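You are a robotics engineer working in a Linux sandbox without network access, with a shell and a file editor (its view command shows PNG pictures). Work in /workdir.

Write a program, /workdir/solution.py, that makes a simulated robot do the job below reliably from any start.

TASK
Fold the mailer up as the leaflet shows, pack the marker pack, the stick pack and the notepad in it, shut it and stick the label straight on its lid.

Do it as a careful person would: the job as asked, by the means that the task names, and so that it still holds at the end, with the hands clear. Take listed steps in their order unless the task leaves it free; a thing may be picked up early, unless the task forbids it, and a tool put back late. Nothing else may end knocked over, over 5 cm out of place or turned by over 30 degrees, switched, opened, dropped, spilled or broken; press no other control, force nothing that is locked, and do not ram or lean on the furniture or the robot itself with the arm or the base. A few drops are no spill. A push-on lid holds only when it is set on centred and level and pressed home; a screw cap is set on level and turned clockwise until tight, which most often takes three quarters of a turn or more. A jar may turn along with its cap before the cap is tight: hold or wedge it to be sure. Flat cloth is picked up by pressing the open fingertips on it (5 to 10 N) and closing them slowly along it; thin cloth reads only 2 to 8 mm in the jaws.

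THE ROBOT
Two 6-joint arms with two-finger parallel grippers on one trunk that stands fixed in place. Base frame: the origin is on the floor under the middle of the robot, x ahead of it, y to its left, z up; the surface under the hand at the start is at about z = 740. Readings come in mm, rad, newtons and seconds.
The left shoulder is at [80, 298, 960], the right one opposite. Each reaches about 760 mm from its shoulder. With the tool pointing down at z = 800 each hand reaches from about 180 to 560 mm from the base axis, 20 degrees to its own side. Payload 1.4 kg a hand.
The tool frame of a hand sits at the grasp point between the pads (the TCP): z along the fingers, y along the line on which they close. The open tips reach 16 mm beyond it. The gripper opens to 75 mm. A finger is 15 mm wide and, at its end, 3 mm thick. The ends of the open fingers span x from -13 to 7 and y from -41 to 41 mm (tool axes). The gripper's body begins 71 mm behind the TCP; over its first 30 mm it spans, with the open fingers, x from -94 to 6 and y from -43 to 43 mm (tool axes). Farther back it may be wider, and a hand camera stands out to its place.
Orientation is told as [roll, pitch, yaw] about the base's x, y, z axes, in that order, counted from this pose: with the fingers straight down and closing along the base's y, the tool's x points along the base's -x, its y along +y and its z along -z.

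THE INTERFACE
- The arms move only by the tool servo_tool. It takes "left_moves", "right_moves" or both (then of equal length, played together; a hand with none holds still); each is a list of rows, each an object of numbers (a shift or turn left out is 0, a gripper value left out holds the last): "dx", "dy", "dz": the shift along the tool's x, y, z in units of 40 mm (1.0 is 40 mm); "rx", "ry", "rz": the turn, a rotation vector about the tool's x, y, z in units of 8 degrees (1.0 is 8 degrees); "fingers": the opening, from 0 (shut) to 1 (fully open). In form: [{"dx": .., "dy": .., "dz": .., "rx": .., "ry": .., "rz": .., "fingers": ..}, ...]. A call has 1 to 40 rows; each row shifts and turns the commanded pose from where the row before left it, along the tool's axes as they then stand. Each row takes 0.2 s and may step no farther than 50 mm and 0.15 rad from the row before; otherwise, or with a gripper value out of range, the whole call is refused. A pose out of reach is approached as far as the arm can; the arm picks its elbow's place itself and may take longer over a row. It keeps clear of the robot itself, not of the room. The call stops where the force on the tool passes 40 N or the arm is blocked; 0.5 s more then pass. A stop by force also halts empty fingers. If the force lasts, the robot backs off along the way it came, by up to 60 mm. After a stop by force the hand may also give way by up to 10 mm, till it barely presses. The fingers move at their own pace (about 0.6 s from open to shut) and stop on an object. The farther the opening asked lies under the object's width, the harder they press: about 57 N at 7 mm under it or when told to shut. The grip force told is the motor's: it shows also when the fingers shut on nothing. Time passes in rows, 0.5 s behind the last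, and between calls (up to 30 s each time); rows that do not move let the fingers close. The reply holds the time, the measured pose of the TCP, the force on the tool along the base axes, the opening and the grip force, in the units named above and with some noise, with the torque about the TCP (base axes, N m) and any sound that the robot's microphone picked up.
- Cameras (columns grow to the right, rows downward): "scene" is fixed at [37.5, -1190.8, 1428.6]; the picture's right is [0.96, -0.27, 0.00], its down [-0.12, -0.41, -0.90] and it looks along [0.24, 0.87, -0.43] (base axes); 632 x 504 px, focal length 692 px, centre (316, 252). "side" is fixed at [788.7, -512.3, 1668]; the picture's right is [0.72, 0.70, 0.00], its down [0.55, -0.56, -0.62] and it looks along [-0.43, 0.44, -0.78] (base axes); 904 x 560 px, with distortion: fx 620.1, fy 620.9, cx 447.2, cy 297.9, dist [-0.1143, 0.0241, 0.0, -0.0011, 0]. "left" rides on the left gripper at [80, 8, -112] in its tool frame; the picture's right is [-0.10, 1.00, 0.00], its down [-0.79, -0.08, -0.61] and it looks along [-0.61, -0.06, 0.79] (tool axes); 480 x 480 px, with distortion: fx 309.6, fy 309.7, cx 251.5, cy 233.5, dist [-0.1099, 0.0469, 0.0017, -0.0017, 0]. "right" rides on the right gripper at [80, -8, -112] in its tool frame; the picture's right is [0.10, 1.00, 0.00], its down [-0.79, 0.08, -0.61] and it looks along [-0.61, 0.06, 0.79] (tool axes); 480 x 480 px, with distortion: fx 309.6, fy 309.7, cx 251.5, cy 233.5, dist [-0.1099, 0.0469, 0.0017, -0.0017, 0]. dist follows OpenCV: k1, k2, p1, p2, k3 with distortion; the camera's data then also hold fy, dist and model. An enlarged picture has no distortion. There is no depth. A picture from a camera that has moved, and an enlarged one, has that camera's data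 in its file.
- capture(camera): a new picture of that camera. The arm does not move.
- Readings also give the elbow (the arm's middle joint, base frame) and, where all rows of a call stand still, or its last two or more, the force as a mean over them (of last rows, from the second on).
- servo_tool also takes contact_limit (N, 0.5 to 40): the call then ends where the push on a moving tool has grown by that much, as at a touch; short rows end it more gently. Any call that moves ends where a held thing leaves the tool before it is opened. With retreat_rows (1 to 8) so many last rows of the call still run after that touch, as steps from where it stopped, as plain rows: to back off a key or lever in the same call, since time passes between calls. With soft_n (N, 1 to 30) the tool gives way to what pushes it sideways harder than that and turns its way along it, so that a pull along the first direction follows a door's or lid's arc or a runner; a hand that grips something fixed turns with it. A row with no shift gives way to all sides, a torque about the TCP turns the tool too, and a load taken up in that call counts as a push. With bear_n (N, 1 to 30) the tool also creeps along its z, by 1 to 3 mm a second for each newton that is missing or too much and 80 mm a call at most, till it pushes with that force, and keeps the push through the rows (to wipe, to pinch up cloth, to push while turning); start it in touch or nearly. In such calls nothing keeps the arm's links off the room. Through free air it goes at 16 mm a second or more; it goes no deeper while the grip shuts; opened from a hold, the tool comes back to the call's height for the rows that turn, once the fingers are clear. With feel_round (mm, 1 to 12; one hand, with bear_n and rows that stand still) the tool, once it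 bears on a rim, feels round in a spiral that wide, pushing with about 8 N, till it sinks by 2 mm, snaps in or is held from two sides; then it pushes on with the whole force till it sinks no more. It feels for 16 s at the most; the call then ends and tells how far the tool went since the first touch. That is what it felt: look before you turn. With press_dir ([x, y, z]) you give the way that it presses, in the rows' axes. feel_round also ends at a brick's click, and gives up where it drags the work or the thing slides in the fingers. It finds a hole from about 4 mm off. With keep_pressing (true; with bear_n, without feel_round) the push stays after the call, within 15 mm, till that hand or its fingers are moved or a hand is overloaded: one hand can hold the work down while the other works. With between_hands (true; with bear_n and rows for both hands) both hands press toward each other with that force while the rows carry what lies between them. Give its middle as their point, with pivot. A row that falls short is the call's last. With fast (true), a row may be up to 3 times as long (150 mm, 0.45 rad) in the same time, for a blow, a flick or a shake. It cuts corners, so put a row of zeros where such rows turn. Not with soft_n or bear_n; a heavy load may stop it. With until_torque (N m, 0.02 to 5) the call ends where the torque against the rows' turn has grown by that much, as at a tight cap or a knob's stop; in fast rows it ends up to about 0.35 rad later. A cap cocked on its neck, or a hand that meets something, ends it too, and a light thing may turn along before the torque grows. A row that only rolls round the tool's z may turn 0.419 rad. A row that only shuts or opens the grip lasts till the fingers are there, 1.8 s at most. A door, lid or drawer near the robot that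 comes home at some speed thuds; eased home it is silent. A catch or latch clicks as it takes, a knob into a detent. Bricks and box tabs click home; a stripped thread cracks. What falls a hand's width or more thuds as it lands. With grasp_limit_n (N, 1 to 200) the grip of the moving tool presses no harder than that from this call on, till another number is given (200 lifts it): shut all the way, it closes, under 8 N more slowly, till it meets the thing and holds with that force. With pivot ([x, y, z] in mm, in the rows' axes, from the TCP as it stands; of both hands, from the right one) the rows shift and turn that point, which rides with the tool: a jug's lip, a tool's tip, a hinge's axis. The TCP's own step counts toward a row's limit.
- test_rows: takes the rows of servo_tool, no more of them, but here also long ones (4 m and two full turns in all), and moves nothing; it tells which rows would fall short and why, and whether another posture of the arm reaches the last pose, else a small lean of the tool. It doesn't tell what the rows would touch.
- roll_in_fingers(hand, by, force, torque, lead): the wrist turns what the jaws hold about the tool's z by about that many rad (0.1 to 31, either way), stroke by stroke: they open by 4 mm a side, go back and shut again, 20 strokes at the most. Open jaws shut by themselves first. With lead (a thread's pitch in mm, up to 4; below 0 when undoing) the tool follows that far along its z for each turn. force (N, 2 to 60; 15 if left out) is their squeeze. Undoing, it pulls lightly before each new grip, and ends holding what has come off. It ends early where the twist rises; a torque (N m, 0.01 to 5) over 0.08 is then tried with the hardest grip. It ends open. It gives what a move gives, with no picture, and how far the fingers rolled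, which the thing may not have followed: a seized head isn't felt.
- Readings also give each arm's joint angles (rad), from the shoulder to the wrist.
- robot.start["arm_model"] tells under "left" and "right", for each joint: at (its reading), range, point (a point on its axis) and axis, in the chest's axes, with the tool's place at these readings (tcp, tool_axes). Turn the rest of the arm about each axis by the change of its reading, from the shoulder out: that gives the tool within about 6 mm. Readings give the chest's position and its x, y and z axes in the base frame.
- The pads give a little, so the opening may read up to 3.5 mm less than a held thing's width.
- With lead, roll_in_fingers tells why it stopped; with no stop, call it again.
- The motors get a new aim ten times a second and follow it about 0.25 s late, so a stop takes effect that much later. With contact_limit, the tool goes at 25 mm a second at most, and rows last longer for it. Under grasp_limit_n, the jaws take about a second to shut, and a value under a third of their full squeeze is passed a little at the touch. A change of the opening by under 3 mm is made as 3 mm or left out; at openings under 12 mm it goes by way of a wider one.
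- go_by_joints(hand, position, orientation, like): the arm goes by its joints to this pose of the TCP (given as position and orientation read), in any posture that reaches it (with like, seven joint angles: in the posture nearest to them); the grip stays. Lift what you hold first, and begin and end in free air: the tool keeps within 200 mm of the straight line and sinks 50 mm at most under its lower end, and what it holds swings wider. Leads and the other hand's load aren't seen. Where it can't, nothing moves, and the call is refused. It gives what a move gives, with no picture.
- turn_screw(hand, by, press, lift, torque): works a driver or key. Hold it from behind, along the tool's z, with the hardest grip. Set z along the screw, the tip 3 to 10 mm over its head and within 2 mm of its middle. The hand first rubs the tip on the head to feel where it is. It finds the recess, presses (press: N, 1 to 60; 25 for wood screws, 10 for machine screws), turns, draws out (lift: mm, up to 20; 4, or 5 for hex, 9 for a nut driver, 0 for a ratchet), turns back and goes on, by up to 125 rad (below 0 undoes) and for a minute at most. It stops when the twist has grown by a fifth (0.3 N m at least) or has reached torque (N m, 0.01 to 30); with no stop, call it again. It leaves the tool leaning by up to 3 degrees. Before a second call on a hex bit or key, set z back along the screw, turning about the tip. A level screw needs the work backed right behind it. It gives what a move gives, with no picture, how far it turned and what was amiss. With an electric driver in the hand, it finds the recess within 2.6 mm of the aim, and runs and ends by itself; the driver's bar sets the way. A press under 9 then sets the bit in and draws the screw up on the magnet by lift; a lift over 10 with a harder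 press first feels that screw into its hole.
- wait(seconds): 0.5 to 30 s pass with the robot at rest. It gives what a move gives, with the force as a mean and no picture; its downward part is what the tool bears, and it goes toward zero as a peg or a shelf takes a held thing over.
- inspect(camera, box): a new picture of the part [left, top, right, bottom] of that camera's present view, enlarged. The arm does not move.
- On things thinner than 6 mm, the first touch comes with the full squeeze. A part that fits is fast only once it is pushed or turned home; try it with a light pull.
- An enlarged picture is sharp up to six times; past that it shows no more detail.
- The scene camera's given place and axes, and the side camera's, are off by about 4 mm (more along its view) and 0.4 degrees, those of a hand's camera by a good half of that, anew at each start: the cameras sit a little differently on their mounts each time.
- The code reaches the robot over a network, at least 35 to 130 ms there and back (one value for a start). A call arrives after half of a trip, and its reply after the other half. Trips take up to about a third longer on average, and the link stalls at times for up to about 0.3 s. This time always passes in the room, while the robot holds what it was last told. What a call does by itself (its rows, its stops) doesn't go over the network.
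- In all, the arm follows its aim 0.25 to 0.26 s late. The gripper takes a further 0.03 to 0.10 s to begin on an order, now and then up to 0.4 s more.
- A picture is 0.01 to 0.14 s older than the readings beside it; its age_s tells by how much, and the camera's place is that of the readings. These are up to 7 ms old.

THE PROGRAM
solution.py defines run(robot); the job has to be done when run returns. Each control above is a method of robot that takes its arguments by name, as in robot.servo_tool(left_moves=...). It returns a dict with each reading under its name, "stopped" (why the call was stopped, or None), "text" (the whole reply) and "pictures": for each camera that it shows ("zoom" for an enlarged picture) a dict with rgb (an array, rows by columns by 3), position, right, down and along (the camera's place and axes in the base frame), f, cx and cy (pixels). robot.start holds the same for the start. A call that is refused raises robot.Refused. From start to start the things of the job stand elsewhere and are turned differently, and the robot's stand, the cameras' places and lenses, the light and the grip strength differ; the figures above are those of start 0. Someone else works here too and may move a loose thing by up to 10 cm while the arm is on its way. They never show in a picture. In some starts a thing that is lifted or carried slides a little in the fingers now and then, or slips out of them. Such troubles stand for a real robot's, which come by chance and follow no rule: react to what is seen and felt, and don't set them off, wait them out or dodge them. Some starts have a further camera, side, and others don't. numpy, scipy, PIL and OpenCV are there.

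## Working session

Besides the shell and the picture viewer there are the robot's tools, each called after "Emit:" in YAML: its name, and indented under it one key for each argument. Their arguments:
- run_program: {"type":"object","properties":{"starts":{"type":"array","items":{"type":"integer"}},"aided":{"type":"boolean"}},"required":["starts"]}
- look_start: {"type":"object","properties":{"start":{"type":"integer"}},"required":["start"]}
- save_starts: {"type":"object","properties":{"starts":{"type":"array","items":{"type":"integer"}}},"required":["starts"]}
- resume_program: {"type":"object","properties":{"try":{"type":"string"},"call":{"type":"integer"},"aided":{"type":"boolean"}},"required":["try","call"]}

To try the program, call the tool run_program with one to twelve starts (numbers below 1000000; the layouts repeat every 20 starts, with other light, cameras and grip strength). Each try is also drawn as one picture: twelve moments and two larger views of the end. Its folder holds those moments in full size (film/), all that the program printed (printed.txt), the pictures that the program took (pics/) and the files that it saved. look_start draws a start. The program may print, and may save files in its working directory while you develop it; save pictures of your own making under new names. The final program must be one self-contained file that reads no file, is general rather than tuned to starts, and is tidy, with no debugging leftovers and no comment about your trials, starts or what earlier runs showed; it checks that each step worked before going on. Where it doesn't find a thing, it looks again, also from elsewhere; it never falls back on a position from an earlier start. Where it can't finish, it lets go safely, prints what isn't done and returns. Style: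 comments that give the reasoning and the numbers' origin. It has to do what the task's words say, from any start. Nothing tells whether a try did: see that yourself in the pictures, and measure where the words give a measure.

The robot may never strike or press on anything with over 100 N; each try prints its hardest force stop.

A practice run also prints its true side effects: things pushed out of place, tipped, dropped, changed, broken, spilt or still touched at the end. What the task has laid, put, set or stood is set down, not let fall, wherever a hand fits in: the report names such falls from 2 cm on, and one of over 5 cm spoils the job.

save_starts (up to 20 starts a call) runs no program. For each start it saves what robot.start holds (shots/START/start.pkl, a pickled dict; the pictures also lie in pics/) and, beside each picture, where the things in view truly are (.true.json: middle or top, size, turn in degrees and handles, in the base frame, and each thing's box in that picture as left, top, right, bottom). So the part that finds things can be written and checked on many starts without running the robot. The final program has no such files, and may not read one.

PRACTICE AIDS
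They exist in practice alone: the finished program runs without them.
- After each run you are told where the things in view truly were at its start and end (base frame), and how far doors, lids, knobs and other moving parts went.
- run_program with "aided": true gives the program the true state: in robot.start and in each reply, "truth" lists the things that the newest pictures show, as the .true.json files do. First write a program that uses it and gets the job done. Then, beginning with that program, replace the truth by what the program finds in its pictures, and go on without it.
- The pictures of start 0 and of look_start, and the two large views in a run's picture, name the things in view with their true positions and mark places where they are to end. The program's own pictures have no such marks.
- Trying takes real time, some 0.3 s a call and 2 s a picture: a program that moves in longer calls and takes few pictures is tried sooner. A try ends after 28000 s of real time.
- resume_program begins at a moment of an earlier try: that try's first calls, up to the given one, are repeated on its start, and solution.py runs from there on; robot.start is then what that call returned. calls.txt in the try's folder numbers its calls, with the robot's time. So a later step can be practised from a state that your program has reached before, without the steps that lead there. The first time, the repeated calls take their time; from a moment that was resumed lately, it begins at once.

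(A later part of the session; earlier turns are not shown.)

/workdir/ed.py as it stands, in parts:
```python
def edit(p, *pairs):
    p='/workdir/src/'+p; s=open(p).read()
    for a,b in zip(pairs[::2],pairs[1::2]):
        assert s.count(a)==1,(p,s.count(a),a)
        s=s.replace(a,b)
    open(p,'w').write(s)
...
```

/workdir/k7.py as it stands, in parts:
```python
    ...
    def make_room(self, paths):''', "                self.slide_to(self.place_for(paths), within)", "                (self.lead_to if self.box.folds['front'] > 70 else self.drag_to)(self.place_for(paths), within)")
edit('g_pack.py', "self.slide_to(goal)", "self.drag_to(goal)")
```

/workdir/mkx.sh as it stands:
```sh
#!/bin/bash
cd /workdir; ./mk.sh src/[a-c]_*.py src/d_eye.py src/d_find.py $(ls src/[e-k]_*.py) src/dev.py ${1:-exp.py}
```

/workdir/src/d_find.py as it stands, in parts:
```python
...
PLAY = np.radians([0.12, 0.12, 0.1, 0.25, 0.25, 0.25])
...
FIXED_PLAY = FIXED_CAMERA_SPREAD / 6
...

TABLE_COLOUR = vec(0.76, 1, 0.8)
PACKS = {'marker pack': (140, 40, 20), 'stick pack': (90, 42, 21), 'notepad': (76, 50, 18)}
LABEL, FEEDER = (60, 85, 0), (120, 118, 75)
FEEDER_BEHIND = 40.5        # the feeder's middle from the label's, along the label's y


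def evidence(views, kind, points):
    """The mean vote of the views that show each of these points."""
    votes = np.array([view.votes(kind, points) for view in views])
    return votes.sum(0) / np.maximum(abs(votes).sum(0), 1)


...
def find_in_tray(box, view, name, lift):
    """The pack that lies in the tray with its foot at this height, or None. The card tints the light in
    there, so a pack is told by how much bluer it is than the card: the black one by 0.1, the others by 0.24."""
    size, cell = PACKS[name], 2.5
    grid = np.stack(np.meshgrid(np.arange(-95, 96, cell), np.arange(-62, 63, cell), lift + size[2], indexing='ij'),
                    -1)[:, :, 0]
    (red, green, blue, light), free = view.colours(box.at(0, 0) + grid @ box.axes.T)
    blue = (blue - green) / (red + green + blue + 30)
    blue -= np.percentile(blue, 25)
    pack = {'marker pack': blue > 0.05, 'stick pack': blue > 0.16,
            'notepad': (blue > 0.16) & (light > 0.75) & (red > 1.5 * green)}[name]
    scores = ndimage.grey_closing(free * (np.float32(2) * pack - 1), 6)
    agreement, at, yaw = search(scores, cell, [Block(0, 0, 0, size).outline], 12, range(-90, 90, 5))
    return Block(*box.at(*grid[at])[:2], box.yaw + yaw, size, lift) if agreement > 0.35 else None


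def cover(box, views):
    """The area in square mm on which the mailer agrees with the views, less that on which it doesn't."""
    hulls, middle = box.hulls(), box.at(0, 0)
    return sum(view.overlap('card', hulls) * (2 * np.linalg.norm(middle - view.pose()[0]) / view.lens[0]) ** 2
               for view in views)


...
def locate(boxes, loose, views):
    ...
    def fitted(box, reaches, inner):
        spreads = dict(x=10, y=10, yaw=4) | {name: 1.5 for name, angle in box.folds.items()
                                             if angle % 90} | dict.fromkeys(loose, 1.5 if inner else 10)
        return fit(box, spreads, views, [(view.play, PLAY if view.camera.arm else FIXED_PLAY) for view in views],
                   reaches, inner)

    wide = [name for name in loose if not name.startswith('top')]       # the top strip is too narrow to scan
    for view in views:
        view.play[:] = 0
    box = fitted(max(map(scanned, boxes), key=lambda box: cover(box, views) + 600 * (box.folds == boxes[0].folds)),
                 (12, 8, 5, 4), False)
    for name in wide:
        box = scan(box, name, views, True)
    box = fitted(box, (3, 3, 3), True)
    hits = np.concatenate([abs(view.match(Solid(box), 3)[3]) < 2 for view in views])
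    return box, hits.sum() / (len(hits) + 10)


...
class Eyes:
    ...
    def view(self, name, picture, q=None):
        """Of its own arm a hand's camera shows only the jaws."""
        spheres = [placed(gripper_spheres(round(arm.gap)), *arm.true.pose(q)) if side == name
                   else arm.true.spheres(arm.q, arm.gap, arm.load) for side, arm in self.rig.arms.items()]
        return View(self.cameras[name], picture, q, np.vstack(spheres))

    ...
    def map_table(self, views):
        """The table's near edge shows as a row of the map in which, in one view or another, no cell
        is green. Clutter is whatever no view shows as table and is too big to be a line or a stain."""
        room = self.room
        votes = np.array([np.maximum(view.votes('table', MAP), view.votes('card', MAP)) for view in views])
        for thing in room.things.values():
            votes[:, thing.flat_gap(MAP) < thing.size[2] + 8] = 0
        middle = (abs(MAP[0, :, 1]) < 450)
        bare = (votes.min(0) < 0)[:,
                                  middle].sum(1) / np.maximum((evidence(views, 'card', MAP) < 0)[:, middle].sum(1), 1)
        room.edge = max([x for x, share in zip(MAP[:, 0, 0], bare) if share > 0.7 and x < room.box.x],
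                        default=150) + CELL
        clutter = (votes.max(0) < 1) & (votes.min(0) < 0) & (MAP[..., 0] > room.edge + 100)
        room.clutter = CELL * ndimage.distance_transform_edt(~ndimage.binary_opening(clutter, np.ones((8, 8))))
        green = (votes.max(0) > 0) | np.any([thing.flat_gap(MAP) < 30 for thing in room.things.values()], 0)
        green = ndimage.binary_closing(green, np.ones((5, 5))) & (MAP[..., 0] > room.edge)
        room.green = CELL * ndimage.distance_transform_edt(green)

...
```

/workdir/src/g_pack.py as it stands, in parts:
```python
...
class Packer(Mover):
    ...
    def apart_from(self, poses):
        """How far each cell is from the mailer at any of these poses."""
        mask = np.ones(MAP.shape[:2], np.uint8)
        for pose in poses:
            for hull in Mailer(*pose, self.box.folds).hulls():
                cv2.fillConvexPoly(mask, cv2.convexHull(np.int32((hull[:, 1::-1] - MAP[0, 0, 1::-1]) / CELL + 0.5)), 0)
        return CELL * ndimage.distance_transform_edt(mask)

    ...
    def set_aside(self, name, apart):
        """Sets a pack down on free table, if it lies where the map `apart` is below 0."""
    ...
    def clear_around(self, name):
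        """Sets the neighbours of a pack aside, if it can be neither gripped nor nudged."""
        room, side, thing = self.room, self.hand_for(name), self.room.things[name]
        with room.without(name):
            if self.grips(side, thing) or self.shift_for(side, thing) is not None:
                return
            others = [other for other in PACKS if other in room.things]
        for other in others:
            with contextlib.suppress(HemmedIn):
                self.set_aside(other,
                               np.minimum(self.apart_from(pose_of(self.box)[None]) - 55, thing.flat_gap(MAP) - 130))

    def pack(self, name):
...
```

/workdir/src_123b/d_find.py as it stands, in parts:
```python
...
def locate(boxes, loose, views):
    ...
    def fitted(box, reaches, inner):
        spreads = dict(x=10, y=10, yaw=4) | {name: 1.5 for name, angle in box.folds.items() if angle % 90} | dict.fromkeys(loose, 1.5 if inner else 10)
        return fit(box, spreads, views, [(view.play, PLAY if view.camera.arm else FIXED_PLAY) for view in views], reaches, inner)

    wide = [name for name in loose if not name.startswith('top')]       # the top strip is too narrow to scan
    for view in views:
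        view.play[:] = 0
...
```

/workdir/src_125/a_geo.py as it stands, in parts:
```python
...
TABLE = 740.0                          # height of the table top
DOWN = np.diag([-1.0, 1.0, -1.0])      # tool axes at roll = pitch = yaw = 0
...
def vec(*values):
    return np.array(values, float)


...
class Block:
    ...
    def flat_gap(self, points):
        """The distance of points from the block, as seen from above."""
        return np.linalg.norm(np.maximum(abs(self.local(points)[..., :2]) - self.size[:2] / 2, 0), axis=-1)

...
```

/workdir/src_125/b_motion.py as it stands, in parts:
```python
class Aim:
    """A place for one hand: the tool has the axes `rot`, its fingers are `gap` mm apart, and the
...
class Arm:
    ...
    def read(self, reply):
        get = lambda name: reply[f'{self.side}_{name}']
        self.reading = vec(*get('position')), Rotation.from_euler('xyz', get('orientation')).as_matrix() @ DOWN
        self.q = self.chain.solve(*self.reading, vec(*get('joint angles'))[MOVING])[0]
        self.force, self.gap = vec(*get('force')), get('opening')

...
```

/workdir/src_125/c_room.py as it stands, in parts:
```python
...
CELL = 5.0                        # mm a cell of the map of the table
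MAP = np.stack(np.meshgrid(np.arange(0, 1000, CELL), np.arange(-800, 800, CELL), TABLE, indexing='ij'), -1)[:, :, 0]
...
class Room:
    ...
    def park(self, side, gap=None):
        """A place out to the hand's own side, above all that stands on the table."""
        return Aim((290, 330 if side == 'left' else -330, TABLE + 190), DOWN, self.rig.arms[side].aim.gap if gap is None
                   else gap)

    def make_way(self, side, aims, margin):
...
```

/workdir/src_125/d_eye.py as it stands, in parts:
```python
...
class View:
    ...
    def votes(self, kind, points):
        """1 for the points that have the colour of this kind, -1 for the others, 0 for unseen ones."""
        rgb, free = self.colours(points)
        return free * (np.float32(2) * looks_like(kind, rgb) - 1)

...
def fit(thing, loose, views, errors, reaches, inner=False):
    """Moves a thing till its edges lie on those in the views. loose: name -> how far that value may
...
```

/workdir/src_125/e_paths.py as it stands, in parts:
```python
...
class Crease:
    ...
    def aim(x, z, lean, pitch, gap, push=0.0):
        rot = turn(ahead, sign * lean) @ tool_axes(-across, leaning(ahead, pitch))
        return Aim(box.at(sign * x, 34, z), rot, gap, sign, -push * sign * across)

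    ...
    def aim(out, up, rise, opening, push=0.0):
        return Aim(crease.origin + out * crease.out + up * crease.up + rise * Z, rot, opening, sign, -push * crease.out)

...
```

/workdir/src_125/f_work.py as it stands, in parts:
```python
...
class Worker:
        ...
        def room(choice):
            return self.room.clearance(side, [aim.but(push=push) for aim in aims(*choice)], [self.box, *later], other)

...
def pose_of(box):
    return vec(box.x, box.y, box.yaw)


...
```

```bash
cd /workdir && cat > e1.py <<'EOF'
exec(open('ed.py').read())
edit('d_find.py', '''        middle = (abs(MAP[0, :, 1]) < 450)
        bare = (votes.min(0) < 0)[:,
                                  middle].sum(1) / np.maximum((evidence(views, 'card', MAP) < 0)[:, middle].sum(1), 1)
        room.edge = max([x for x, share in zip(MAP[:, 0, 0], bare) if share > 0.7 and x < room.box.x],
                        default=150) + CELL
''', '''        per_row = lambda cells: cells[:, abs(MAP[0, :, 1]) < 450].sum(1)
        bare = per_row(votes.min(0) < 0) / np.maximum(per_row(evidence(views, 'card', MAP) < 0), 1)
        beyond = [x for x, share in zip(MAP[:, 0, 0], bare) if share > 0.7 and x < room.box.x]
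        room.edge = max(beyond, default=150) + CELL
''',
'''        spreads = dict(x=10, y=10, yaw=4) | {name: 1.5 for name, angle in box.folds.items()
                                             if angle % 90} | dict.fromkeys(loose, 1.5 if inner else 10)
        return fit(box, spreads, views, [(view.play, PLAY if view.camera.arm else FIXED_PLAY) for view in views],
                   reaches, inner)
''', '''        spreads = dict(x=10, y=10, yaw=4) | {name: 1.5 for name, angle in box.folds.items() if angle % 90}
        spreads |= dict.fromkeys(loose, 1.5 if inner else 10)
        plays = [(view.play, PLAY if view.camera.arm else FIXED_PLAY) for view in views]
        return fit(box, spreads, views, plays, reaches, inner)
''',
'''    grid = np.stack(np.meshgrid(np.arange(-95, 96, cell), np.arange(-62, 63, cell), lift + size[2], indexing='ij'),
                    -1)[:, :, 0]
''', '''    along, across = np.arange(-95, 96, cell), np.arange(-62, 63, cell)
    grid = np.stack(np.meshgrid(along, across, lift + size[2], indexing='ij'), -1)[:, :, 0]
''',
'''    box = fitted(max(map(scanned, boxes), key=lambda box: cover(box, views) + 600 * (box.folds == boxes[0].folds)),
                 (12, 8, 5, 4), False)
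''', '''    box = max(map(scanned, boxes), key=lambda box: cover(box, views) + 600 * (box.folds == boxes[0].folds))
    box = fitted(box, (12, 8, 5, 4), False)
''',
'''half


TABLE_COLOUR = vec(0.76, 1, 0.8)
PACKS = {''', '''half

TABLE_COLOUR = vec(0.76, 1, 0.8)        # red, green and blue of the table's top without a colour cast
# Length, width and height of the things, which are the same wherever they lie.
PACKS = {''')
edit('c_room.py', '''        return Aim((290, 330 if side == 'left' else -330, TABLE + 190), DOWN, self.rig.arms[side].aim.gap if gap is None
                   else gap)
''', '''        gap = self.rig.arms[side].aim.gap if gap is None else gap
        return Aim((290, 330 if side == 'left' else -330, TABLE + 190), DOWN, gap)
''')
edit('g_pack.py', '''        for other in others:
            with contextlib.suppress(HemmedIn):
                self.set_aside(other,
                               np.minimum(self.apart_from(pose_of(self.box)[None]) - 55, thing.flat_gap(MAP) - 130))
''', '''        apart = np.minimum(self.apart_from(pose_of(self.box)[None]) - 55, thing.flat_gap(MAP) - 130)
        for other in others:
            with contextlib.suppress(HemmedIn):
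                self.set_aside(other, apart)
''')
EOF
python3 e1.py; sed -n '27,$p' src/f_work.py
```

```text
    def press(self, aims, force):
        """Brings fingertips that stand over the card down on it with this force. The height is
        known to about 5 mm and an arm gives 1 mm for 2.5 N, so that goes in steps."""
        self.rig.move({side: aim.but(-3 * Z) for side, aim in aims.items()}, step=15)
        for _ in range(2):
            self.rig.move({side: aim.but(push=-force * Z) for side, aim in aims.items()}, step=15)
            aims = {side: aim.but(np.clip((self.rig.arms[side].force[2] - force) / 2.5, -4, 4) * Z)
                    for side, aim in aims.items()}
        self.holding |= {side: aim.but(push=-force * Z) for side, aim in aims.items()}

    def bear(self, side, aim, force, tries=6):
        """Goes on down from an aim, 2 mm at most a step, till the hand bears with this force."""
        arm = self.rig.arms[side]
        for share in np.minimum(1, -aim.push[2] / force + np.arange(1, tries + 1) / 3):
            aim = aim.but(np.clip((arm.force[2] + aim.push[2]) / 4, -2, 2) * Z, push=-share * force * Z)
            self.rig.go(side, aim, step=6)
        return aim

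    def reach(self, side, aim, **options):
        """Takes a hand to where its work begins, and the other one, if idle, out of the way."""
        if self.room.clearance(side, [aim], touching=0) < -12 and self.rig.arms[side].reaches([aim]):
            raise Unfinished(f'the {side} hand has no room')
        if not self.room.travel(side, aim, apart=120, **options):
            raise Unfinished(f'the {side} hand was held up')

    def fingertip(self, side, tracks, work=(), push=-20 * Z, leans=(20, 38), later=()):
        """Aims for the shut fingers along one of these lists of points, the earlier the better, leaning
        away from the aims `work` of the other hand and from the mailer as it will be `later`; and their room."""
        other = self.rig.arms[OTHER[side]].sweep(work)

        def aims(index, lean, way, camera):
            return [Aim(point, turn(vec(sin(way), -cos(way), 0), lean) @ turn(Z, camera) @ DOWN)
                    for point in tracks[index]]

        @functools.cache
        def room(choice):
            return self.room.clearance(side, [aim.but(push=push) for aim in aims(*choice)], [self.box, *later], other)

        def worth(choice):      # 25 mm are room enough; an upright hand presses more steadily
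            return min(room(choice), 25) - abs(choice[1]) / 10 - 6 * choice[0]

        ways = [(0, 0), *itertools.product(leans, range(0, 360, 45))]
        choice = max(((index, *way, camera) for index in range(len(tracks)) for way in ways
                      for camera in range(-90, 91, 45)), key=worth)
        for _ in range(2):
            index, lean, way, camera = choice
            choice = max(((index, lean + a, way + b, camera + c) for a in (0, -6, 6) for b in (0, -16, 16)
                          for c in (0, -16, 16)), key=worth)
        return aims(*choice), room(choice)

    def hold(self, side, spots, work, force=24, brace=0 * Z):
        """Presses the mailer on the table, where the hand has room to push sideways by `brace` too."""
        (aim,), _ = self.fingertip(side, [[self.box.at(*spot, CARD)] for spot in spots], work, brace - force * Z)
        self.reach(side, aim.but(25 * Z))
        self.press({side: aim}, force)

    def let_go(self, *sides):
        aims = {side: self.holding.pop(side).but(push=0 * Z) for side in sides}
        if aims:
            self.rig.move({side: [aim.but(4 * Z), aim.but(30 * Z)] for side, aim in aims.items()}, step=20)

    def pinch(self, side, aim, gap, force, by=45):
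        """Takes a standing panel between the jaws and tells if it is there: card reads 2 to 3 mm."""
        self.reach(side, aim.but(-by * aim.rot[:, 2], gap=gap))
        self.rig.go(side, aim.but(gap=gap), step=20)
        self.rig.go(side, aim, grasp_limit_n=force)
        self.rig.wait(1)
        self.holding[side] = aim
        return self.rig.arms[side].gap > 1

    def withdraw(self, side, gap=30, by=45):
        """Takes the push off and opens the jaws, so that they take nothing along, and draws them out."""
        aim = self.rig.arms[side].aim.but(push=0 * Z)
        self.holding.pop(side, None)
        self.rig.go(side, aim, aim.but(gap=gap), grasp_limit_n=200)
        self.rig.go(side, aim.but(-by * aim.rot[:, 2], gap=gap), step=20)

    def stand_clear(self):
        """Lets go of everything, and takes both hands out to their sides."""
        for side in list(self.holding):
            self.withdraw(side, max(26, self.rig.arms[side].aim.gap))
        for side in [*OTHER, 'left']:       # the right one may have stood in the left one's way
            if np.linalg.norm(self.rig.arms[side].here().at - self.room.park(side).at) > 30:
                self.room.travel(side, self.room.park(side), apart=0)


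# ------------------------------------------------------------ sliding the mailer


def footprint(box):
    """Points around each panel, as seen from above."""
    return np.vstack([hull + share * (np.roll(hull, 1, 0) - hull) for hull in box.hulls()
                      for share in (0, 0.25, 0.5, 0.75)])


def pose_of(box):
    return vec(box.x, box.y, box.yaw)


class Mover(Worker):
    best_place = vec(385, 15, -90)      # the middle of where both arms reach all the work

    def free_map(self):
        """How far each cell is from clutter, the robot's column and the things."""
        column = np.linalg.norm(MAP[..., :2], axis=-1) - 90
        return np.min([self.room.clutter, column]
                      + [thing.flat_gap(MAP) for thing in self.room.things.values()], axis=0)

    def tracks(self, poses):
        """Where the mailer's footprint lies at each of these poses."""
        x, y, _ = self.box.local(footprint(self.box)).T
        c, s = cos(poses[:, 2:]), sin(poses[:, 2:])
        return np.stack([poses[:, :1] + c * x - s * y, poses[:, 1:2] + s * x + c * y], -1)

    def place_for(self, paths, most=800):
        """The place near to the best one where the mailer lies free, its base on the table, and the
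        hands have 12 mm of room for paths(box). All is reckoned as a cost in mm of distance, and lack
        of room costs `most` at worst. No fingertip finds a footing where the table ends just
        before the front wall's edge."""
        room, free = self.room, self.free_map()
        offsets = itertools.product(range(-75, 46, 10), range(-75, 241, 15), range(-35, 29, 7))
        poses = self.best_place + np.array(list(offsets))
        cost = np.linalg.norm((poses - self.best_place) * (2, 1, 5),
                              axis=1) + 0.6 * np.maximum(35 - on_map(free, self.tracks(poses)).min(1), 0) ** 2
        cost += 20 * np.maximum(room.edge + 80 + 100 * abs(cos(poses[:, 2])) - poses[:, 0], 0)
        if self.box.folds['front'] < 30:
            cost += 100 * (abs(poses[:, 0] - 129 - room.edge - 5) < 20)
        best = cost.min() + most, cost.argmin()
        for index in np.argsort(cost):
            if cost[index] < best[0]:
                gap = self.room_for(paths, Mailer(*poses[index], self.box.folds),
                                    12 - np.sqrt((best[0] - cost[index]) / 2))
                best = min(best, (cost[index] + 2 * max(12 - gap, 0) ** 2, index))
        return Mailer(*poses[best[1]], self.box.folds)

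    def room_for(self, paths, box, floor=0):
        """The hands' least room on paths(box); the count ends early once it is under the floor."""
        least = np.inf
        for side, aims in paths(box).items():
            if least > floor:
                least = min(least, self.room.clearance(side, aims, floor=floor))
        return least

    def route(self, goal):
        """Poses from the mailer's present one to the goal: by way of one of many chance places for
        turning, either way round, whichever keeps clear and on the table and is short."""
        chance, free, start = np.random.default_rng(0), self.free_map(), pose_of(self.box)
        shares, found = np.linspace(0, 1, 13)[:, None], []
        for spread in [0] + [70] * 400:
            end = vec(goal.x, goal.y, start[2] + wrap(goal.yaw - start[2]))
            end[2] -= 360 * np.sign(end[2] - start[2]) * (spread > 0 and chance.random() < 0.25)
            first, second = (start + share * (end - start) + chance.normal(0, spread, 3) * (1, 1, 0.2)
                             for share in (1 / 3, 2 / 3))
            poses = np.vstack([a + shares[1:] * (b - a) for a, b in ((start, first), (first, second), (second, end))])
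            tracks = self.tracks(np.vstack([start, poses]))
            middle = tracks.mean(1)
            crowding = np.maximum(25 - on_map(free, tracks).min(1),
                                  0) + np.maximum(0, [self.room.edge + 110 - middle[:, 0], middle[:, 0] - 540]).sum(0)
            found.append((np.linalg.norm(np.diff(tracks, axis=0), axis=2).mean(1).sum() + 10 * crowding.max()
                          + 2 * crowding.sum(), poses))
        return min(found, key=lambda own: own[0])[1]

    def grip_for(self, poses, force=10):
        """Paths for a fingertip of each hand, on card that lies flat on the table all the way and
        well apart, so that they steer the mailer's turn."""
        box, room = self.box, self.room
        grid = np.array(list(itertools.product(range(-220, 221, 22), range(-110, 300, 22))), float)
        flat = [PANELS[name][3]
                for name, (rot, shift) in box.frames().items() if rot[2, 2] > 0.998 and box.local(shift)[2] < 8]
        around = [grid + step for step in vec((18, 18), (18, -18), (-18, 18), (-18, -18))]
        spots = grid[np.all([np.any([outline_distance(own, outline) == 0 for outline in flat], 0)
                             for own in around], 0)]
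        tracks = np.array([[Mailer(*pose).at(*spot, CARD) for pose in poses] for spot in spots])
        tracks = tracks[tracks[..., 0].min(1) > room.edge + 25]
        apart = (tracks[:, None, :, 1] - tracks[None, :, :, 1]).min(2)
        stretch = lambda y: np.linalg.norm(tracks[..., :2] - (60, y), axis=2).max(1)
        ease = lambda y: -np.maximum(stretch(y) - 400, 0) - abs(tracks[..., 0] - 380).max(1) / 4
        worth = np.minimum(apart, 240) + ease(300)[:, None] + ease(-300)[None]
        boxes = [Mailer(*pose, box.folds) for pose in poses]

        def path(side, track, pitch, lean, swing):
            rot = turn(X, lean * SIGN[side]) @ turn(Y, -pitch) @ turn(Z, swing * SIGN[side]) @ DOWN
            return [Aim(at, rot, box=own, push=-force * Z + 0.3 * force * way / max(np.linalg.norm(way), 1))
                    for at, way, own in zip(track, np.diff(track, axis=0, prepend=track[:1]), boxes)]

        for rank in np.argsort(-worth, axis=None)[:240:4]:
            for posture in ((12, 0, 0), (0, 0, 60), (0, 18, 0), (25, 22, 0)):
                paths = {side: path(side, tracks[index], *posture)
                         for side, index in zip(('left', 'right'), np.unravel_index(rank, worth.shape))}
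                if all(room.clearance(side, [paths[side][i]], other=self.rig.arms[other].sweep([paths[other][i]])) > 8
                       for i in (0, -1, len(poses) // 2) for side, other in OTHER.items()):
                    return paths
        return None

    def stroke(self, paths):
        """Slides the mailer under the fingertips. The soft wrists trail, so at the end they are sent
        on by what they read to be short."""
        rig, firsts = self.rig, {side: path[0].but(push=0 * Z) for side, path in paths.items()}
        for side, aim in firsts.items():
            if not self.room.travel(side, aim.but(25 * Z)):
                raise Unfinished(f'the {side} hand was held up')
        self.press(firsts, -paths['left'][0].push[2])
        ends = {side: rig.arms[side].here().at + path[-1].at - path[0].at for side, path in paths.items()}
        going = rig.move({side: [aim.but(self.holding[side].at - path[0].at) for aim in path[1:]]
                          for side, path in paths.items()}, step=20)
        for _ in range(2 * going):
            rig.move({side: rig.arms[side].aim.but(np.clip(end - rig.arms[side].here().at, -15, 15) * (1, 1, 0))
                      for side, end in ends.items()}, step=10)
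        self.holding |= {side: rig.arms[side].here().but(gap=0) for side in paths}
        self.let_go(*paths)

    def lies_at(self, goal, within):
        return np.hypot(goal.x - self.box.x,
                        goal.y - self.box.y) < within and abs(wrap(goal.yaw - self.box.yaw)) < 0.3 * within

    def drag_to(self, goal, within=10):
        """The fingertips slip as well, so the mailer follows them only part of the way."""
        share, weights = 0.75, vec(1, 1, 3)     # a degree counts as 3 mm
        for _ in range(12):
            if self.lies_at(goal, within):
                return
            start = pose_of(self.box)
            changes = np.vstack([0 * start, self.route(goal) - start])
            length = np.linalg.norm(np.diff(changes, axis=0) * weights, axis=1).cumsum()
            for most in (150, 90, 50):
                last = min(np.searchsorted(length, most) + 1, len(length))
                part = changes[np.linspace(0, last, 7).round().astype(int)]
                paths = self.grip_for(start + part / share)
                if paths:
                    self.stroke(paths)
                    break
            else:
                return
            self.room.box = self.box.moved(dict(zip(POSE, part[-1])))
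            self.look()
            meant, gone = part[-1] * weights, (pose_of(self.box) - start) * weights
            gone[2] = wrap(gone[2] / 3) * 3
            share = np.clip(share * (1 + gone @ meant / (meant @ meant)) / 2, 0.5, 1)

    def lead_to(self, goal, within):
        """Once the front wall stands, one hand leads the mailer by it, borne up a little so that it slides easily.
        It goes as much of the way as it has room for, and then takes a new grip."""
        for _ in range(6):
            if self.lies_at(goal, within):
                return
            boxes = [Mailer(*pose, self.box.folds) for pose in np.vstack([pose_of(self.box), self.route(goal)])[::4]]
            for count in (10, 7, 4, 2):
                plans = lambda side: list(zip(*[wall_grips(box, side) for box in boxes[:count]]))
                ways = {side: self.room.best(side, plans(side), enough=8) for side in OTHER}
                side = max(ways, key=lambda side: ways[side][1])
                if ways[side][1] > 0:
                    break
            if ways[side][1] < -8:
                return
            path = [aim.but(gap=-10) for aim in ways[side][0]]
            if self.pinch(side, path[0], 26, 40):
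                self.room.make_way(side, path, 60)
                self.rig.go(side, *[aim.but(3 * Z) for aim in path], path[-1], step=12, degrees=3)
                self.room.box = boxes[count - 1]
            self.withdraw(side, 26)
            self.look()

    def make_room(self, paths):
        """Slides the mailer to a better place if the hands lack reach or room for paths(box)."""
        for within in (10, 6):
            if self.room_for(paths, self.box) < 2:
                (self.lead_to if self.box.folds['front'] > 70 else self.drag_to)(self.place_for(paths), within)
```

```bash
cd /workdir && cat src/h_tray.py src/i_lid.py
```

```text
# ----------------------------------------------------------- folding the tray

FRONT_EARS, BACK_EARS = ([named(part, sign) for sign in HAND] for part in ('front ear', 'back ear'))


class Folder(Mover):
    def peel(self, side, path, crease, failed, twists=(0, 4, -4), seconds=3):
        """Lifts an edge by the friction of a pad that pushes against it, its tip on the table; the
        hand that holds the blank pushes back. Where the edge overhangs, the tip goes lower. In the
        first degrees the edge may slip under the tip, which then shoots forward: the hand tries
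        again with the next twist, so that another part of the pad takes the edge."""
        rig, arm, holder = self.rig, self.rig.arms[side], OTHER[side]
        held = self.holding[holder]
        braced = held.but(push=held.push + max(0, -path[2].push @ crease.out - 5) * crease.out)
        for twist in np.roll(twists, -failed):
            aims, overshoots = [aim.but(rot=turn(Z, twist) @ aim.rot) for aim in path], []
            self.reach(side, aims[0].but(20 * Z))
            floor = rig.touch(side, aims[0].but(5 * Z), force=7) or aims[0].but(-6 * Z)
            aims = [aim.but(floor.at - path[0].at) for aim in aims]
            rig.go(side, aims[1], step=8)
            for aim in aims[2:7]:
                rig.move({side: aim, holder: braced}, step=10)
                overshoots.append((aim.at - arm.here(aim.finger).at) @ crease.out)
                slipped = overshoots[-1] > min(20, overshoots[0] + 7)
                if slipped:
                    break
            else:
                rig.go(side, *aims[7:], step=10)
                rig.wait(seconds)
            clear = arm.aim.but(12 * crease.out, push=0 * Z)
            away = clear.but(at=path[0].at + 12 * crease.out + max(12, 0.6 * (clear.at[2] - TABLE)) * Z)
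            rig.move({side: [clear, away], holder: held}, step=20)
            if not slipped:
                return

    def got_near(self, side, aim):
        """Tells whether a hand has come to the end of its stroke; one that was stopped on the way draws back."""
        arm = self.rig.arms[side]
        near = np.linalg.norm(arm.here(aim.finger).at - aim.at) < 35
        if not near:
            self.withdraw(side, arm.aim.gap)
        return near

    def front_wall(self):
        """The wall springs back by 60 degrees, so it is pressed over to 150."""
        rig = self.rig
        peeling = lambda box, push=15: peel_path(Crease(box, 'front', -32), 64, push, -1, gap=36)
        folding = lambda box, start=12: fold_path(Crease(box, 'front', -80), 64, start, 130, -1, 45)

        def attempt(failed):
            self.make_room(lambda box: {'left': peeling(box) + folding(box)})
            path = peeling(self.box, 15 + failed)
            self.hold('right', [(10, 25), (25, 25)], path + folding(self.box), 30, (10 + failed) * -self.box.axes[:, 1])
            if self.box.folds['front'] < 6:
                self.peel('left', path, Crease(self.box, 'front', 0), failed, (4, 8, 0, -4))
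                self.look({'front': 12})
            if self.box.folds['front'] >= 6:
                crease, held = Crease(self.box, 'front', -80), self.holding['right']
                path = [aim.but(failed * Z) for aim in folding(self.box, self.box.folds['front'])]
                self.reach('left', path[0].but(8 * Z))
                rig.move({'left': path, 'right': [held, held.but(push=held.push + 5 * crease.out)]}, step=15)
                if self.got_near('left', path[-1]):
                    for angle, force in ((138, 8), (145, 15), (150, 22)):
                        rig.go('left', path[-1].but(at=crease.at(angle, 54) + 2 * Z,
                                                    push=force * leaning(-crease.out, 25)), step=10)
                    rig.wait(SETTING)
                    back = [aim.but(push=0 * Z) for aim in folding(self.box)[:-7:-1]]
                    rig.move({'left': back + [back[-1].but(50 * Z)], 'right': held}, step=20)
                    self.room.box = self.box.but({'front': 88} | dict.fromkeys(FRONT_EARS, -8))
            self.let_go('right')
            self.look({name: self.box.folds[name] for name in ['front', *FRONT_EARS]})

        self.achieve('raise the front wall', lambda: self.box.folds['front'] > 80, attempt)

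    def front_ear(self, sign):
        rig, side, name = self.rig, HAND[sign], named('front ear', sign)
        twisting = lambda box, angles: twist_path(Crease(box, name, -108), 40, angles, 0, sign)

        def attempt(failed):
            self.make_room(lambda box: {side: twisting(box, (20, 150))})
            start = self.box.folds[name]
            path = [aim for aim in twisting(self.box, range(int(max(start, 0)), 161, 10))
                    if rig.arms[side].reaches([aim])]
            self.hold(OTHER[side], [(-60 * sign, 30), (-140 * sign, 0)], path, 18)
            if self.pinch(side, path[0].but(at=twisting(self.box, [start])[0].at), 70 if start < 50 else 40, 25):
                rig.go(side, *path, step=20)
                rig.wait(SETTING)
                rig.go(side, *twisting(self.box, range(150, 89, -10)), step=20)
            self.withdraw(side)
            self.let_go(OTHER[side])
            self.look({name: 88, 'front': self.box.folds['front']})

        self.achieve('turn a front ear in', lambda: self.box.folds[name] > 72, attempt)

    def back_ear(self, sign):
        rig, side, name = self.rig, HAND[sign], named('back ear', sign)
        peeling = lambda box, push=6: peel_path(Crease(box, name, 90), 60, push, -sign)

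        def attempt(failed):
            self.make_room(lambda box: {side: peeling(box) + back_ear_path(box, sign)})
            self.hold(OTHER[side], [(-50 * sign, 45), (-140 * sign, 30)],
                      peeling(self.box) + back_ear_path(self.box, sign))
            if self.box.folds[name] < 6:
                self.peel(side, peeling(self.box, 6 + 1.5 * failed), Crease(self.box, name, 90), failed)
                self.look({name: 12})
            if self.box.folds[name] >= 6:
                path, back = back_ear_path(self.box, sign, self.box.folds[name]), back_ear_path(self.box, sign)[:-7:-1]
                self.reach(side, path[0].but(8 * Z))
                rig.go(side, *[aim.but(failed / 2 * Z) for aim in path], step=15)
                if self.got_near(side, path[-1]):
                    rig.wait(SETTING)
                    rig.go(side, *[aim.but(push=0 * Z) for aim in back + [back[-1].but(40 * Z)]], step=20)
                    self.room.box = self.box.but({name: 90})
            self.let_go(OTHER[side])
            self.look({name: self.box.folds[name]})

        self.achieve('turn a back ear in', lambda: self.box.folds[name] > 75, attempt)

    def side_flap(self, sign):
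        """Breaks a side flap's creases, so that it stays off the table for the finger that rolls it."""
        rig, side, names = self.rig, HAND[sign], [named(part, sign) for part in ('outer', 'top', 'inner')]
        peeling = lambda box, push=9: peel_path(Crease(box, names[1], 0), 70, push, -sign, 50)
        lifted = lambda: self.box.hulls()[list(PANELS).index(names[2])][:, 2].max() - TABLE

        def attempt(failed):
            self.make_room(lambda box: {side: peeling(box) + lift_path(box, sign)})
            self.hold(OTHER[side], [(-30 * sign, 0)], peeling(self.box) + lift_path(self.box, sign))
            if lifted() < 12:
                self.peel(side, peeling(self.box, 9 + 1.5 * failed), Crease(self.box, names[1], 0), failed, seconds=6)
                self.look(dict(zip(names, (0, 8, 18))))
            if lifted() >= 12:
                path = lift_path(self.box, sign)
                self.reach(side, path[0].but(15 * Z))
                floor = rig.touch(side, path[0].but(3 * Z)) or path[0]
                rig.go(side, *[aim.but((floor.at[2] - TABLE) * Z) for aim in path], step=14)
                rig.wait(SETTING)
                rig.go(side, path[-1].but(60 * sign * self.box.axes[:, 0] + 50 * Z, push=0 * Z), step=20)
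                self.room.box = self.box.but(dict(zip(names, (21, 5, 39))))
            self.let_go(OTHER[side])
            self.look({name: self.box.folds[name] for name in names})

        self.achieve('lift a side flap', lambda: lifted() > 55, attempt)

    def back_wall(self, side):
        """The hands raise the back wall by its ears, hand over hand; it lags 7 degrees behind each stroke
        but the last, and the ear turns in any but the hardest grip. Gives the hand that keeps it up, with room for
        the other one to roll."""
        for _ in range(8):
            start = self.box.folds['back']
            last = 42 if start < 15 else 37
            ends = [min(88, start + last - first) for first in range(10 if start < 15 else 0, 25, 3)]
            path, end = max(((raise_path(self.box, SIGN[side], start, end, last), end) for end in ends),
                            key=lambda own: self.rig.arms[side].reaches(own[0]))
            if self.pinch(side, path[0], 36, 200):
                if OTHER[side] in self.holding:
                    self.withdraw(OTHER[side], 36)
                    self.room.make_way(side, path, 40)
                self.rig.go(side, *path[1:], step=12, degrees=5)
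                self.holding[side] = path[-1] if end < 88 else self.bear(side, path[-1], 20, 3)
                self.room.box = self.box.but({'back': end - 7 if end < 88 else 87})
            else:
                self.withdraw(side, 36)
            self.look({name: self.box.folds[name] for name in ('back', *BACK_EARS)})
            if side in self.holding:
                if end == 88 and self.box.folds['back'] > 81 and self.can_roll(-SIGN[side]):
                    return side
                if end == 88 and not any(map(self.can_roll, HAND)):
                    raise Unfinished('the mailer has slid to where its sides cannot be rolled')
                side = OTHER[side]
        raise Unfinished('could not raise the back wall')

    def can_roll(self, sign):
        return self.room.clearance(HAND[sign], roll_path(self.box, sign)[:5]) > -2

    def roll(self, sign):
        """A roll reads 8 to 12 mm in the jaws, an ear alone 3."""
        rig, side, path, clicks = self.rig, HAND[sign], roll_path(self.box, sign), self.rig.clicks
        self.reach(side, path[0].but(15 * Z))
        rig.go(side, *path[:5], step=15, grasp_limit_n=200)
        rig.wait(2)
        rig.go(side, *path[5:8], step=12)
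        rig.go(side, *path[8:11], step=10, degrees=5)
        rig.go(side, *path[11:], step=8)
        aim = path[-1].seen_from(0).but(gap=-10, lever=-87 * path[-1].rot[:, 2])
        rig.go(side, aim, grasp_limit_n=40)
        rig.wait(1)
        if rig.arms[side].gap > 4.5:
            self.seat(sign, aim, clicks + 2 - self.room.tabs[sign])
        rig.go(side, aim.but(gap=17), aim.but(gap=36), aim.but(70 * Z, gap=36), grasp_limit_n=200)
        self.room.tabs[sign] += rig.clicks - clicks

    def seat(self, sign, aim, clicks):
        """The jaws keep the tabs over their slots, but so lightly that the inner wall can glide
        down when the gripper's body presses on the roll. Rocking helps it over the friction."""
        rig, side, (across, ahead, _) = self.rig, HAND[sign], self.box.axes.T
        for force, grip in ((30, 10), (34, 10), (34, 20), (34, 6)):
            rig.go(side, aim, grasp_limit_n=grip)
            rig.wait(1)
            pressed = self.bear(side, aim, force)
            if rig.clicks < clicks:
                rig.go(side, *[pressed.but(-8 * way * sign * across, rot=turn(ahead, -4 * way * sign) @ aim.rot)
                               for way in (1, -1, 1, 0)], step=8, degrees=3)
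            if rig.clicks >= clicks:
                break
        rig.go(side, pressed.but(gap=17), grasp_limit_n=200)
        self.bear(side, pressed.but(gap=17), 32, 2)

    def side_wall(self, sign):
        """The pictures do not show the tabs; their two clicks tell that the wall is locked."""
        names, locked = [named(part, sign) for part in ('outer', 'top', 'inner')], lambda: self.room.tabs[sign] > 1

        def attempt(failed):
            if HAND[-sign] not in self.holding:
                self.make_room(lambda box: {HAND[sign]: roll_path(box, sign)[:5]})
                self.hold(HAND[-sign], [(-20 * sign, 0)], roll_path(self.box, sign), 18)
            self.roll(sign)
            if not locked():
                self.look(dict(zip(names, (60, 15, 60))) | {'back': self.box.folds['back']})
                if self.box.folds['back'] < 78 or not self.can_roll(sign):
                    raise Unfinished('the mailer has slipped in the hand that holds it')

        self.achieve('roll a side wall in', locked, attempt, 3)
        self.room.box = self.box.but(dict.fromkeys(names, 90))

    def walls(self):
        """The back wall is held up till the first side wall has locked it."""
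        def paths(sign):
            return lambda box: {HAND[sign]: raise_path(box, sign, 0, 32, 42)[::5],
                                HAND[-sign]: roll_path(box, -sign)[:5] + raise_path(box, -sign, 25, 62)[::5]}

        if max(self.room.tabs.values()) < 2:
            sign = next((sign for sign in (1, -1) if self.room_for(paths(sign), self.box) > 2), 1)
            self.make_room(paths(sign))
            holder = self.back_wall(HAND[sign])
            self.side_wall(-SIGN[holder])
            self.withdraw(holder, 24, 70)
            self.look({'back': 89, 'front': 89})
        self.side_wall(min(HAND, key=self.room.tabs.get))
        self.let_go(*list(self.holding))
        self.room.box = self.box.but(dict.fromkeys(['front', 'back', *FRONT_EARS, *BACK_EARS], 90))
        self.look({'lid': 0})


# ------------------------------------------------------------ shutting the lid

FOLDED = 59     # with the tuck flap standing up more than this, a finger on it only pushes the lid over


class Closer(Mover):
    best_place = vec(410, 15, -90)

    def clamp(self, worker, plans, box):
        """The idle hand presses the tray on the table by its front wall, where that leaves the most room
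        for one of the worker's plans. Tells whether it holds."""
        side, found = OTHER[worker], []
        for plan in plans:
            own = self.room.clearance(worker, plan, [box])
            (hold,), room = self.room.best(side, [[grip] for grip in wall_grips(self.box, side)],
                                           other=self.rig.arms[worker].sweep(plan), enough=7)
            found.append((min(own, room, 7), hold.but(gap=-10)))
        aim = max(found, key=lambda pair: pair[0])[1]
        if self.pinch(side, aim, 26, 40):
            self.holding[side] = self.bear(side, aim, 12, 3)
        else:
            self.withdraw(side, 26)
        self.look({'lid': self.box.folds['lid']})
        return side in self.holding

    def beside_holder(self, side, plans, box, count=None):
        """The plan whose first aims have the most room."""
        other = self.rig.arms[OTHER[side]].sweep([self.holding[OTHER[side]]]) if OTHER[side] in self.holding else None
        return max(plans, key=lambda plan: (self.rig.arms[side].reaches(plan),
                                            min(self.room.clearance(side, plan[:count], [box], other), 15)))

    def wing(self, sign):
        rig, side, name = self.rig, HAND[sign], named('wing', sign)
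        paths = lambda box: wing_twist(box, sign) + wing_squeeze(box, sign)[:-1]

        def attempt(failed):
            self.make_room(lambda box: {side: paths(box)})
            if not self.clamp(side, [paths(self.box)], self.box.without(name)):
                return
            if self.box.folds[name] < 40:
                path = wing_twist(self.box, sign)
                if self.pinch(side, path[0], 36, 30):
                    rig.go(side, *path[1:], step=20)
                    rig.wait(4)
                    rig.go(side, *path[-2:-5:-1], step=20)
                self.withdraw(side)
                self.look({name: 58, 'lid': self.box.folds['lid']})
            if self.box.folds[name] >= 40:
                path = wing_squeeze(self.box, sign, max(15 - 3 * failed, 10))
                self.reach(side, path[0])
                for aim in path[1:]:
                    rig.go(side, aim, step=12)
                rig.wait(SETTING)
                rig.go(side, *[aim.but(push=0 * Z) for aim in path[-2:-5:-1] + [path[-4].but(-70 * path[0].rot[:, 2])]],
                       step=20)
                self.room.box = self.box.but({name: 92})
            self.withdraw(OTHER[side], 26)
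            self.look({own: self.box.folds[own] for own in (name, 'lid')})

        self.achieve('fold a wing of the lid in', lambda: self.box.folds[name] > 81, attempt)


class Shutter(Closer):
    """Works farther out and turned toward the right shoulder, as that hand has to lie nearly level
    between the mailer and the chest."""

    best_place = vec(435, 20, -76)
    side = 'right'

    def fold_flap(self):
        rig, side = self.rig, self.side
        path = self.beside_holder(side, flap_paths(self.box), self.box)
        if self.pinch(side, path[1], 46, 40):
            rig.go(side, *path[2:7], step=12, degrees=5)
            rig.wait(2)
            rig.go(side, *path[7:10], step=12)
            rig.wait(4)
            rig.go(side, path[10], step=12)
        self.withdraw(side, 46, 45)
        self.withdraw(OTHER[side], 26)
        self.look({'flap': 65, 'lid': 2})

    def steady(self, work):
        """The flap's spring would squeeze the tray out of the right jaws, so the left fingertips press on top
        of their side wall, clear of the lid's whole way. Where they slip off it, the work goes on without them."""
        side, spots = OTHER[self.side], [[self.box.at(-98.5, y, 68)] for y in (-30, -45, -10)]
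        (aim,), room = self.fingertip(side, spots, work, later=[self.box.but({'lid': lid}) for lid in (0, 35, 70)])
        if room > -8:
            self.reach(side, aim.but(25 * Z))
            self.press({side: aim}, 12)
            if self.rig.arms[side].here().at[2] < aim.at[2] - 14:
                self.holding[side] = self.rig.arms[side].here().but(30 * Z)
                self.let_go(side)

    def lower(self, aims):
        """The soft wrist tells how far the flap is turned in. At 116 degrees the two fingers' pushes balance;
        for each degree less, the hand is drawn about 1 mm toward the robot, and so is sent toward the hinge."""
        arm, hinge, deeper = self.rig.arms[self.side], Crease(self.box, 'lid', 20).origin, 0
        for aim in aims:
            drawn = (arm.aim.at - arm.here(-1).at) @ self.box.axes[:, 1]
            deeper = np.clip(0.6 * deeper + 0.5 * (drawn + 2), -6, 8)
            self.rig.go(self.side, aim.but(deeper * unit(hinge - aim.at)), step=12)

    def shut(self, nearer):
        """A finger that lands on the ridge, or a flap that lands on the front wall, keeps the hand 18 mm too
        high. In the latter case the lid is let up again, and brought down with the flap turned in further."""
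        rig, side, arm, rest = self.rig, self.side, self.rig.arms[self.side], self.box.without('flap', 'lid')
        paths = [self.beside_holder(side, shut_paths(self.box, more, nearer), rest, 4) for more in (0, 5, 10)]
        too_high = lambda aim, by: arm.here(-1).at[2] > aim.at[2] + by
        self.reach(side, paths[0][0])
        for aim in paths[0][1:4]:
            rig.go(side, aim, step=12)
        if too_high(paths[0][3], 18):
            self.withdraw(side, 46, 70)
            return self.look({'lid': 10, 'flap': 65})
        for path, first in zip(paths, (4, 7, 7)):
            self.lower(path[first:-3])
            if not too_high(path[-4], 10):
                break
            rig.go(side, *path[-5:6:-1], step=12)
        else:
            self.withdraw(side, 70, 70)
            return self.look({'lid': 25, 'flap': 65})
        self.let_go(*self.holding)
        self.press_home(path[-3:])

    def press_home(self, path):
        rig, side = self.rig, self.side
        for aim in path:
            rig.go(side, aim, step=8)
        self.bear(side, path[-1], 15, 4)
        rig.wait(SETTING)
        rig.go(side, path[-1].but(10 * Z, push=0 * Z), path[-1].but(90 * Z, push=0 * Z), step=15)
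        self.room.box = self.box.but({'flap': 90})
        self.look({'lid': 90})

    def reopen(self):
        rig, side = self.rig, self.side
        path, _ = self.room.best(side, reopen_paths(self.box), enough=0)
        self.steady(path)
        self.reach(side, path[0])
        rig.go(side, *path[1:], step=12)
        rig.wait(SETTING)
        back = path[-4].but(push=0 * Z)
        rig.go(side, path[-2], path[-3], back, back.but(-70 * back.rot[:, 2]), step=15)
        self.room.box = self.box.but({'lid': 0})
        self.let_go(*self.holding)
        self.look({'lid': 0, 'flap': self.box.folds['flap']})

    def tuck_in(self, later):
        """later(box) gives aims that must have room at the shut mailer."""
        def paths(box):
            if box.folds['flap'] < FOLDED:
                upright = box.but({'lid': 0, 'flap': 0})
                return {self.side: flap_paths(upright)[0] + shut_paths(upright)[0] + later(box)}
            return {self.side: shut_paths(box.but({'lid': box.folds['lid'] - 5}))[0] + later(box)}

        def attempt(failed):
            if self.box.folds['lid'] > 9:
                self.look({'lid': self.box.folds['lid'], 'flap': min(self.box.folds['flap'], 60)})
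                flap_inside = self.box.local(flap_edge(self.box))[1] > -70
                if self.box.folds['lid'] > 62 and flap_inside:
                    path = shut_paths(self.box)[0][-2:]
                    self.reach(self.side, path[0].but(40 * Z, push=0 * Z))
                    return self.press_home(path)
                self.reopen()
                if self.box.folds['lid'] > 9:
                    return
            self.make_room(paths)
            tray = self.box.without('flap', 'lid')
            if self.box.folds['flap'] < FOLDED and self.clamp(self.side, flap_paths(self.box), tray):
                self.fold_flap()
            if self.box.folds['flap'] > FOLDED - 5:
                self.steady(shut_paths(self.box)[0])
                self.look({'lid': self.box.folds['lid']})
                self.shut((0, 5, -4, 8)[failed])        # a hand that is off would miss the same way again
                self.let_go(*self.holding)

        self.achieve('shut the lid', lambda: self.box.folds['lid'] > 85, attempt, 4)
        self.room.box = self.box.but(dict.fromkeys(list(PANELS)[1:], 90))
```

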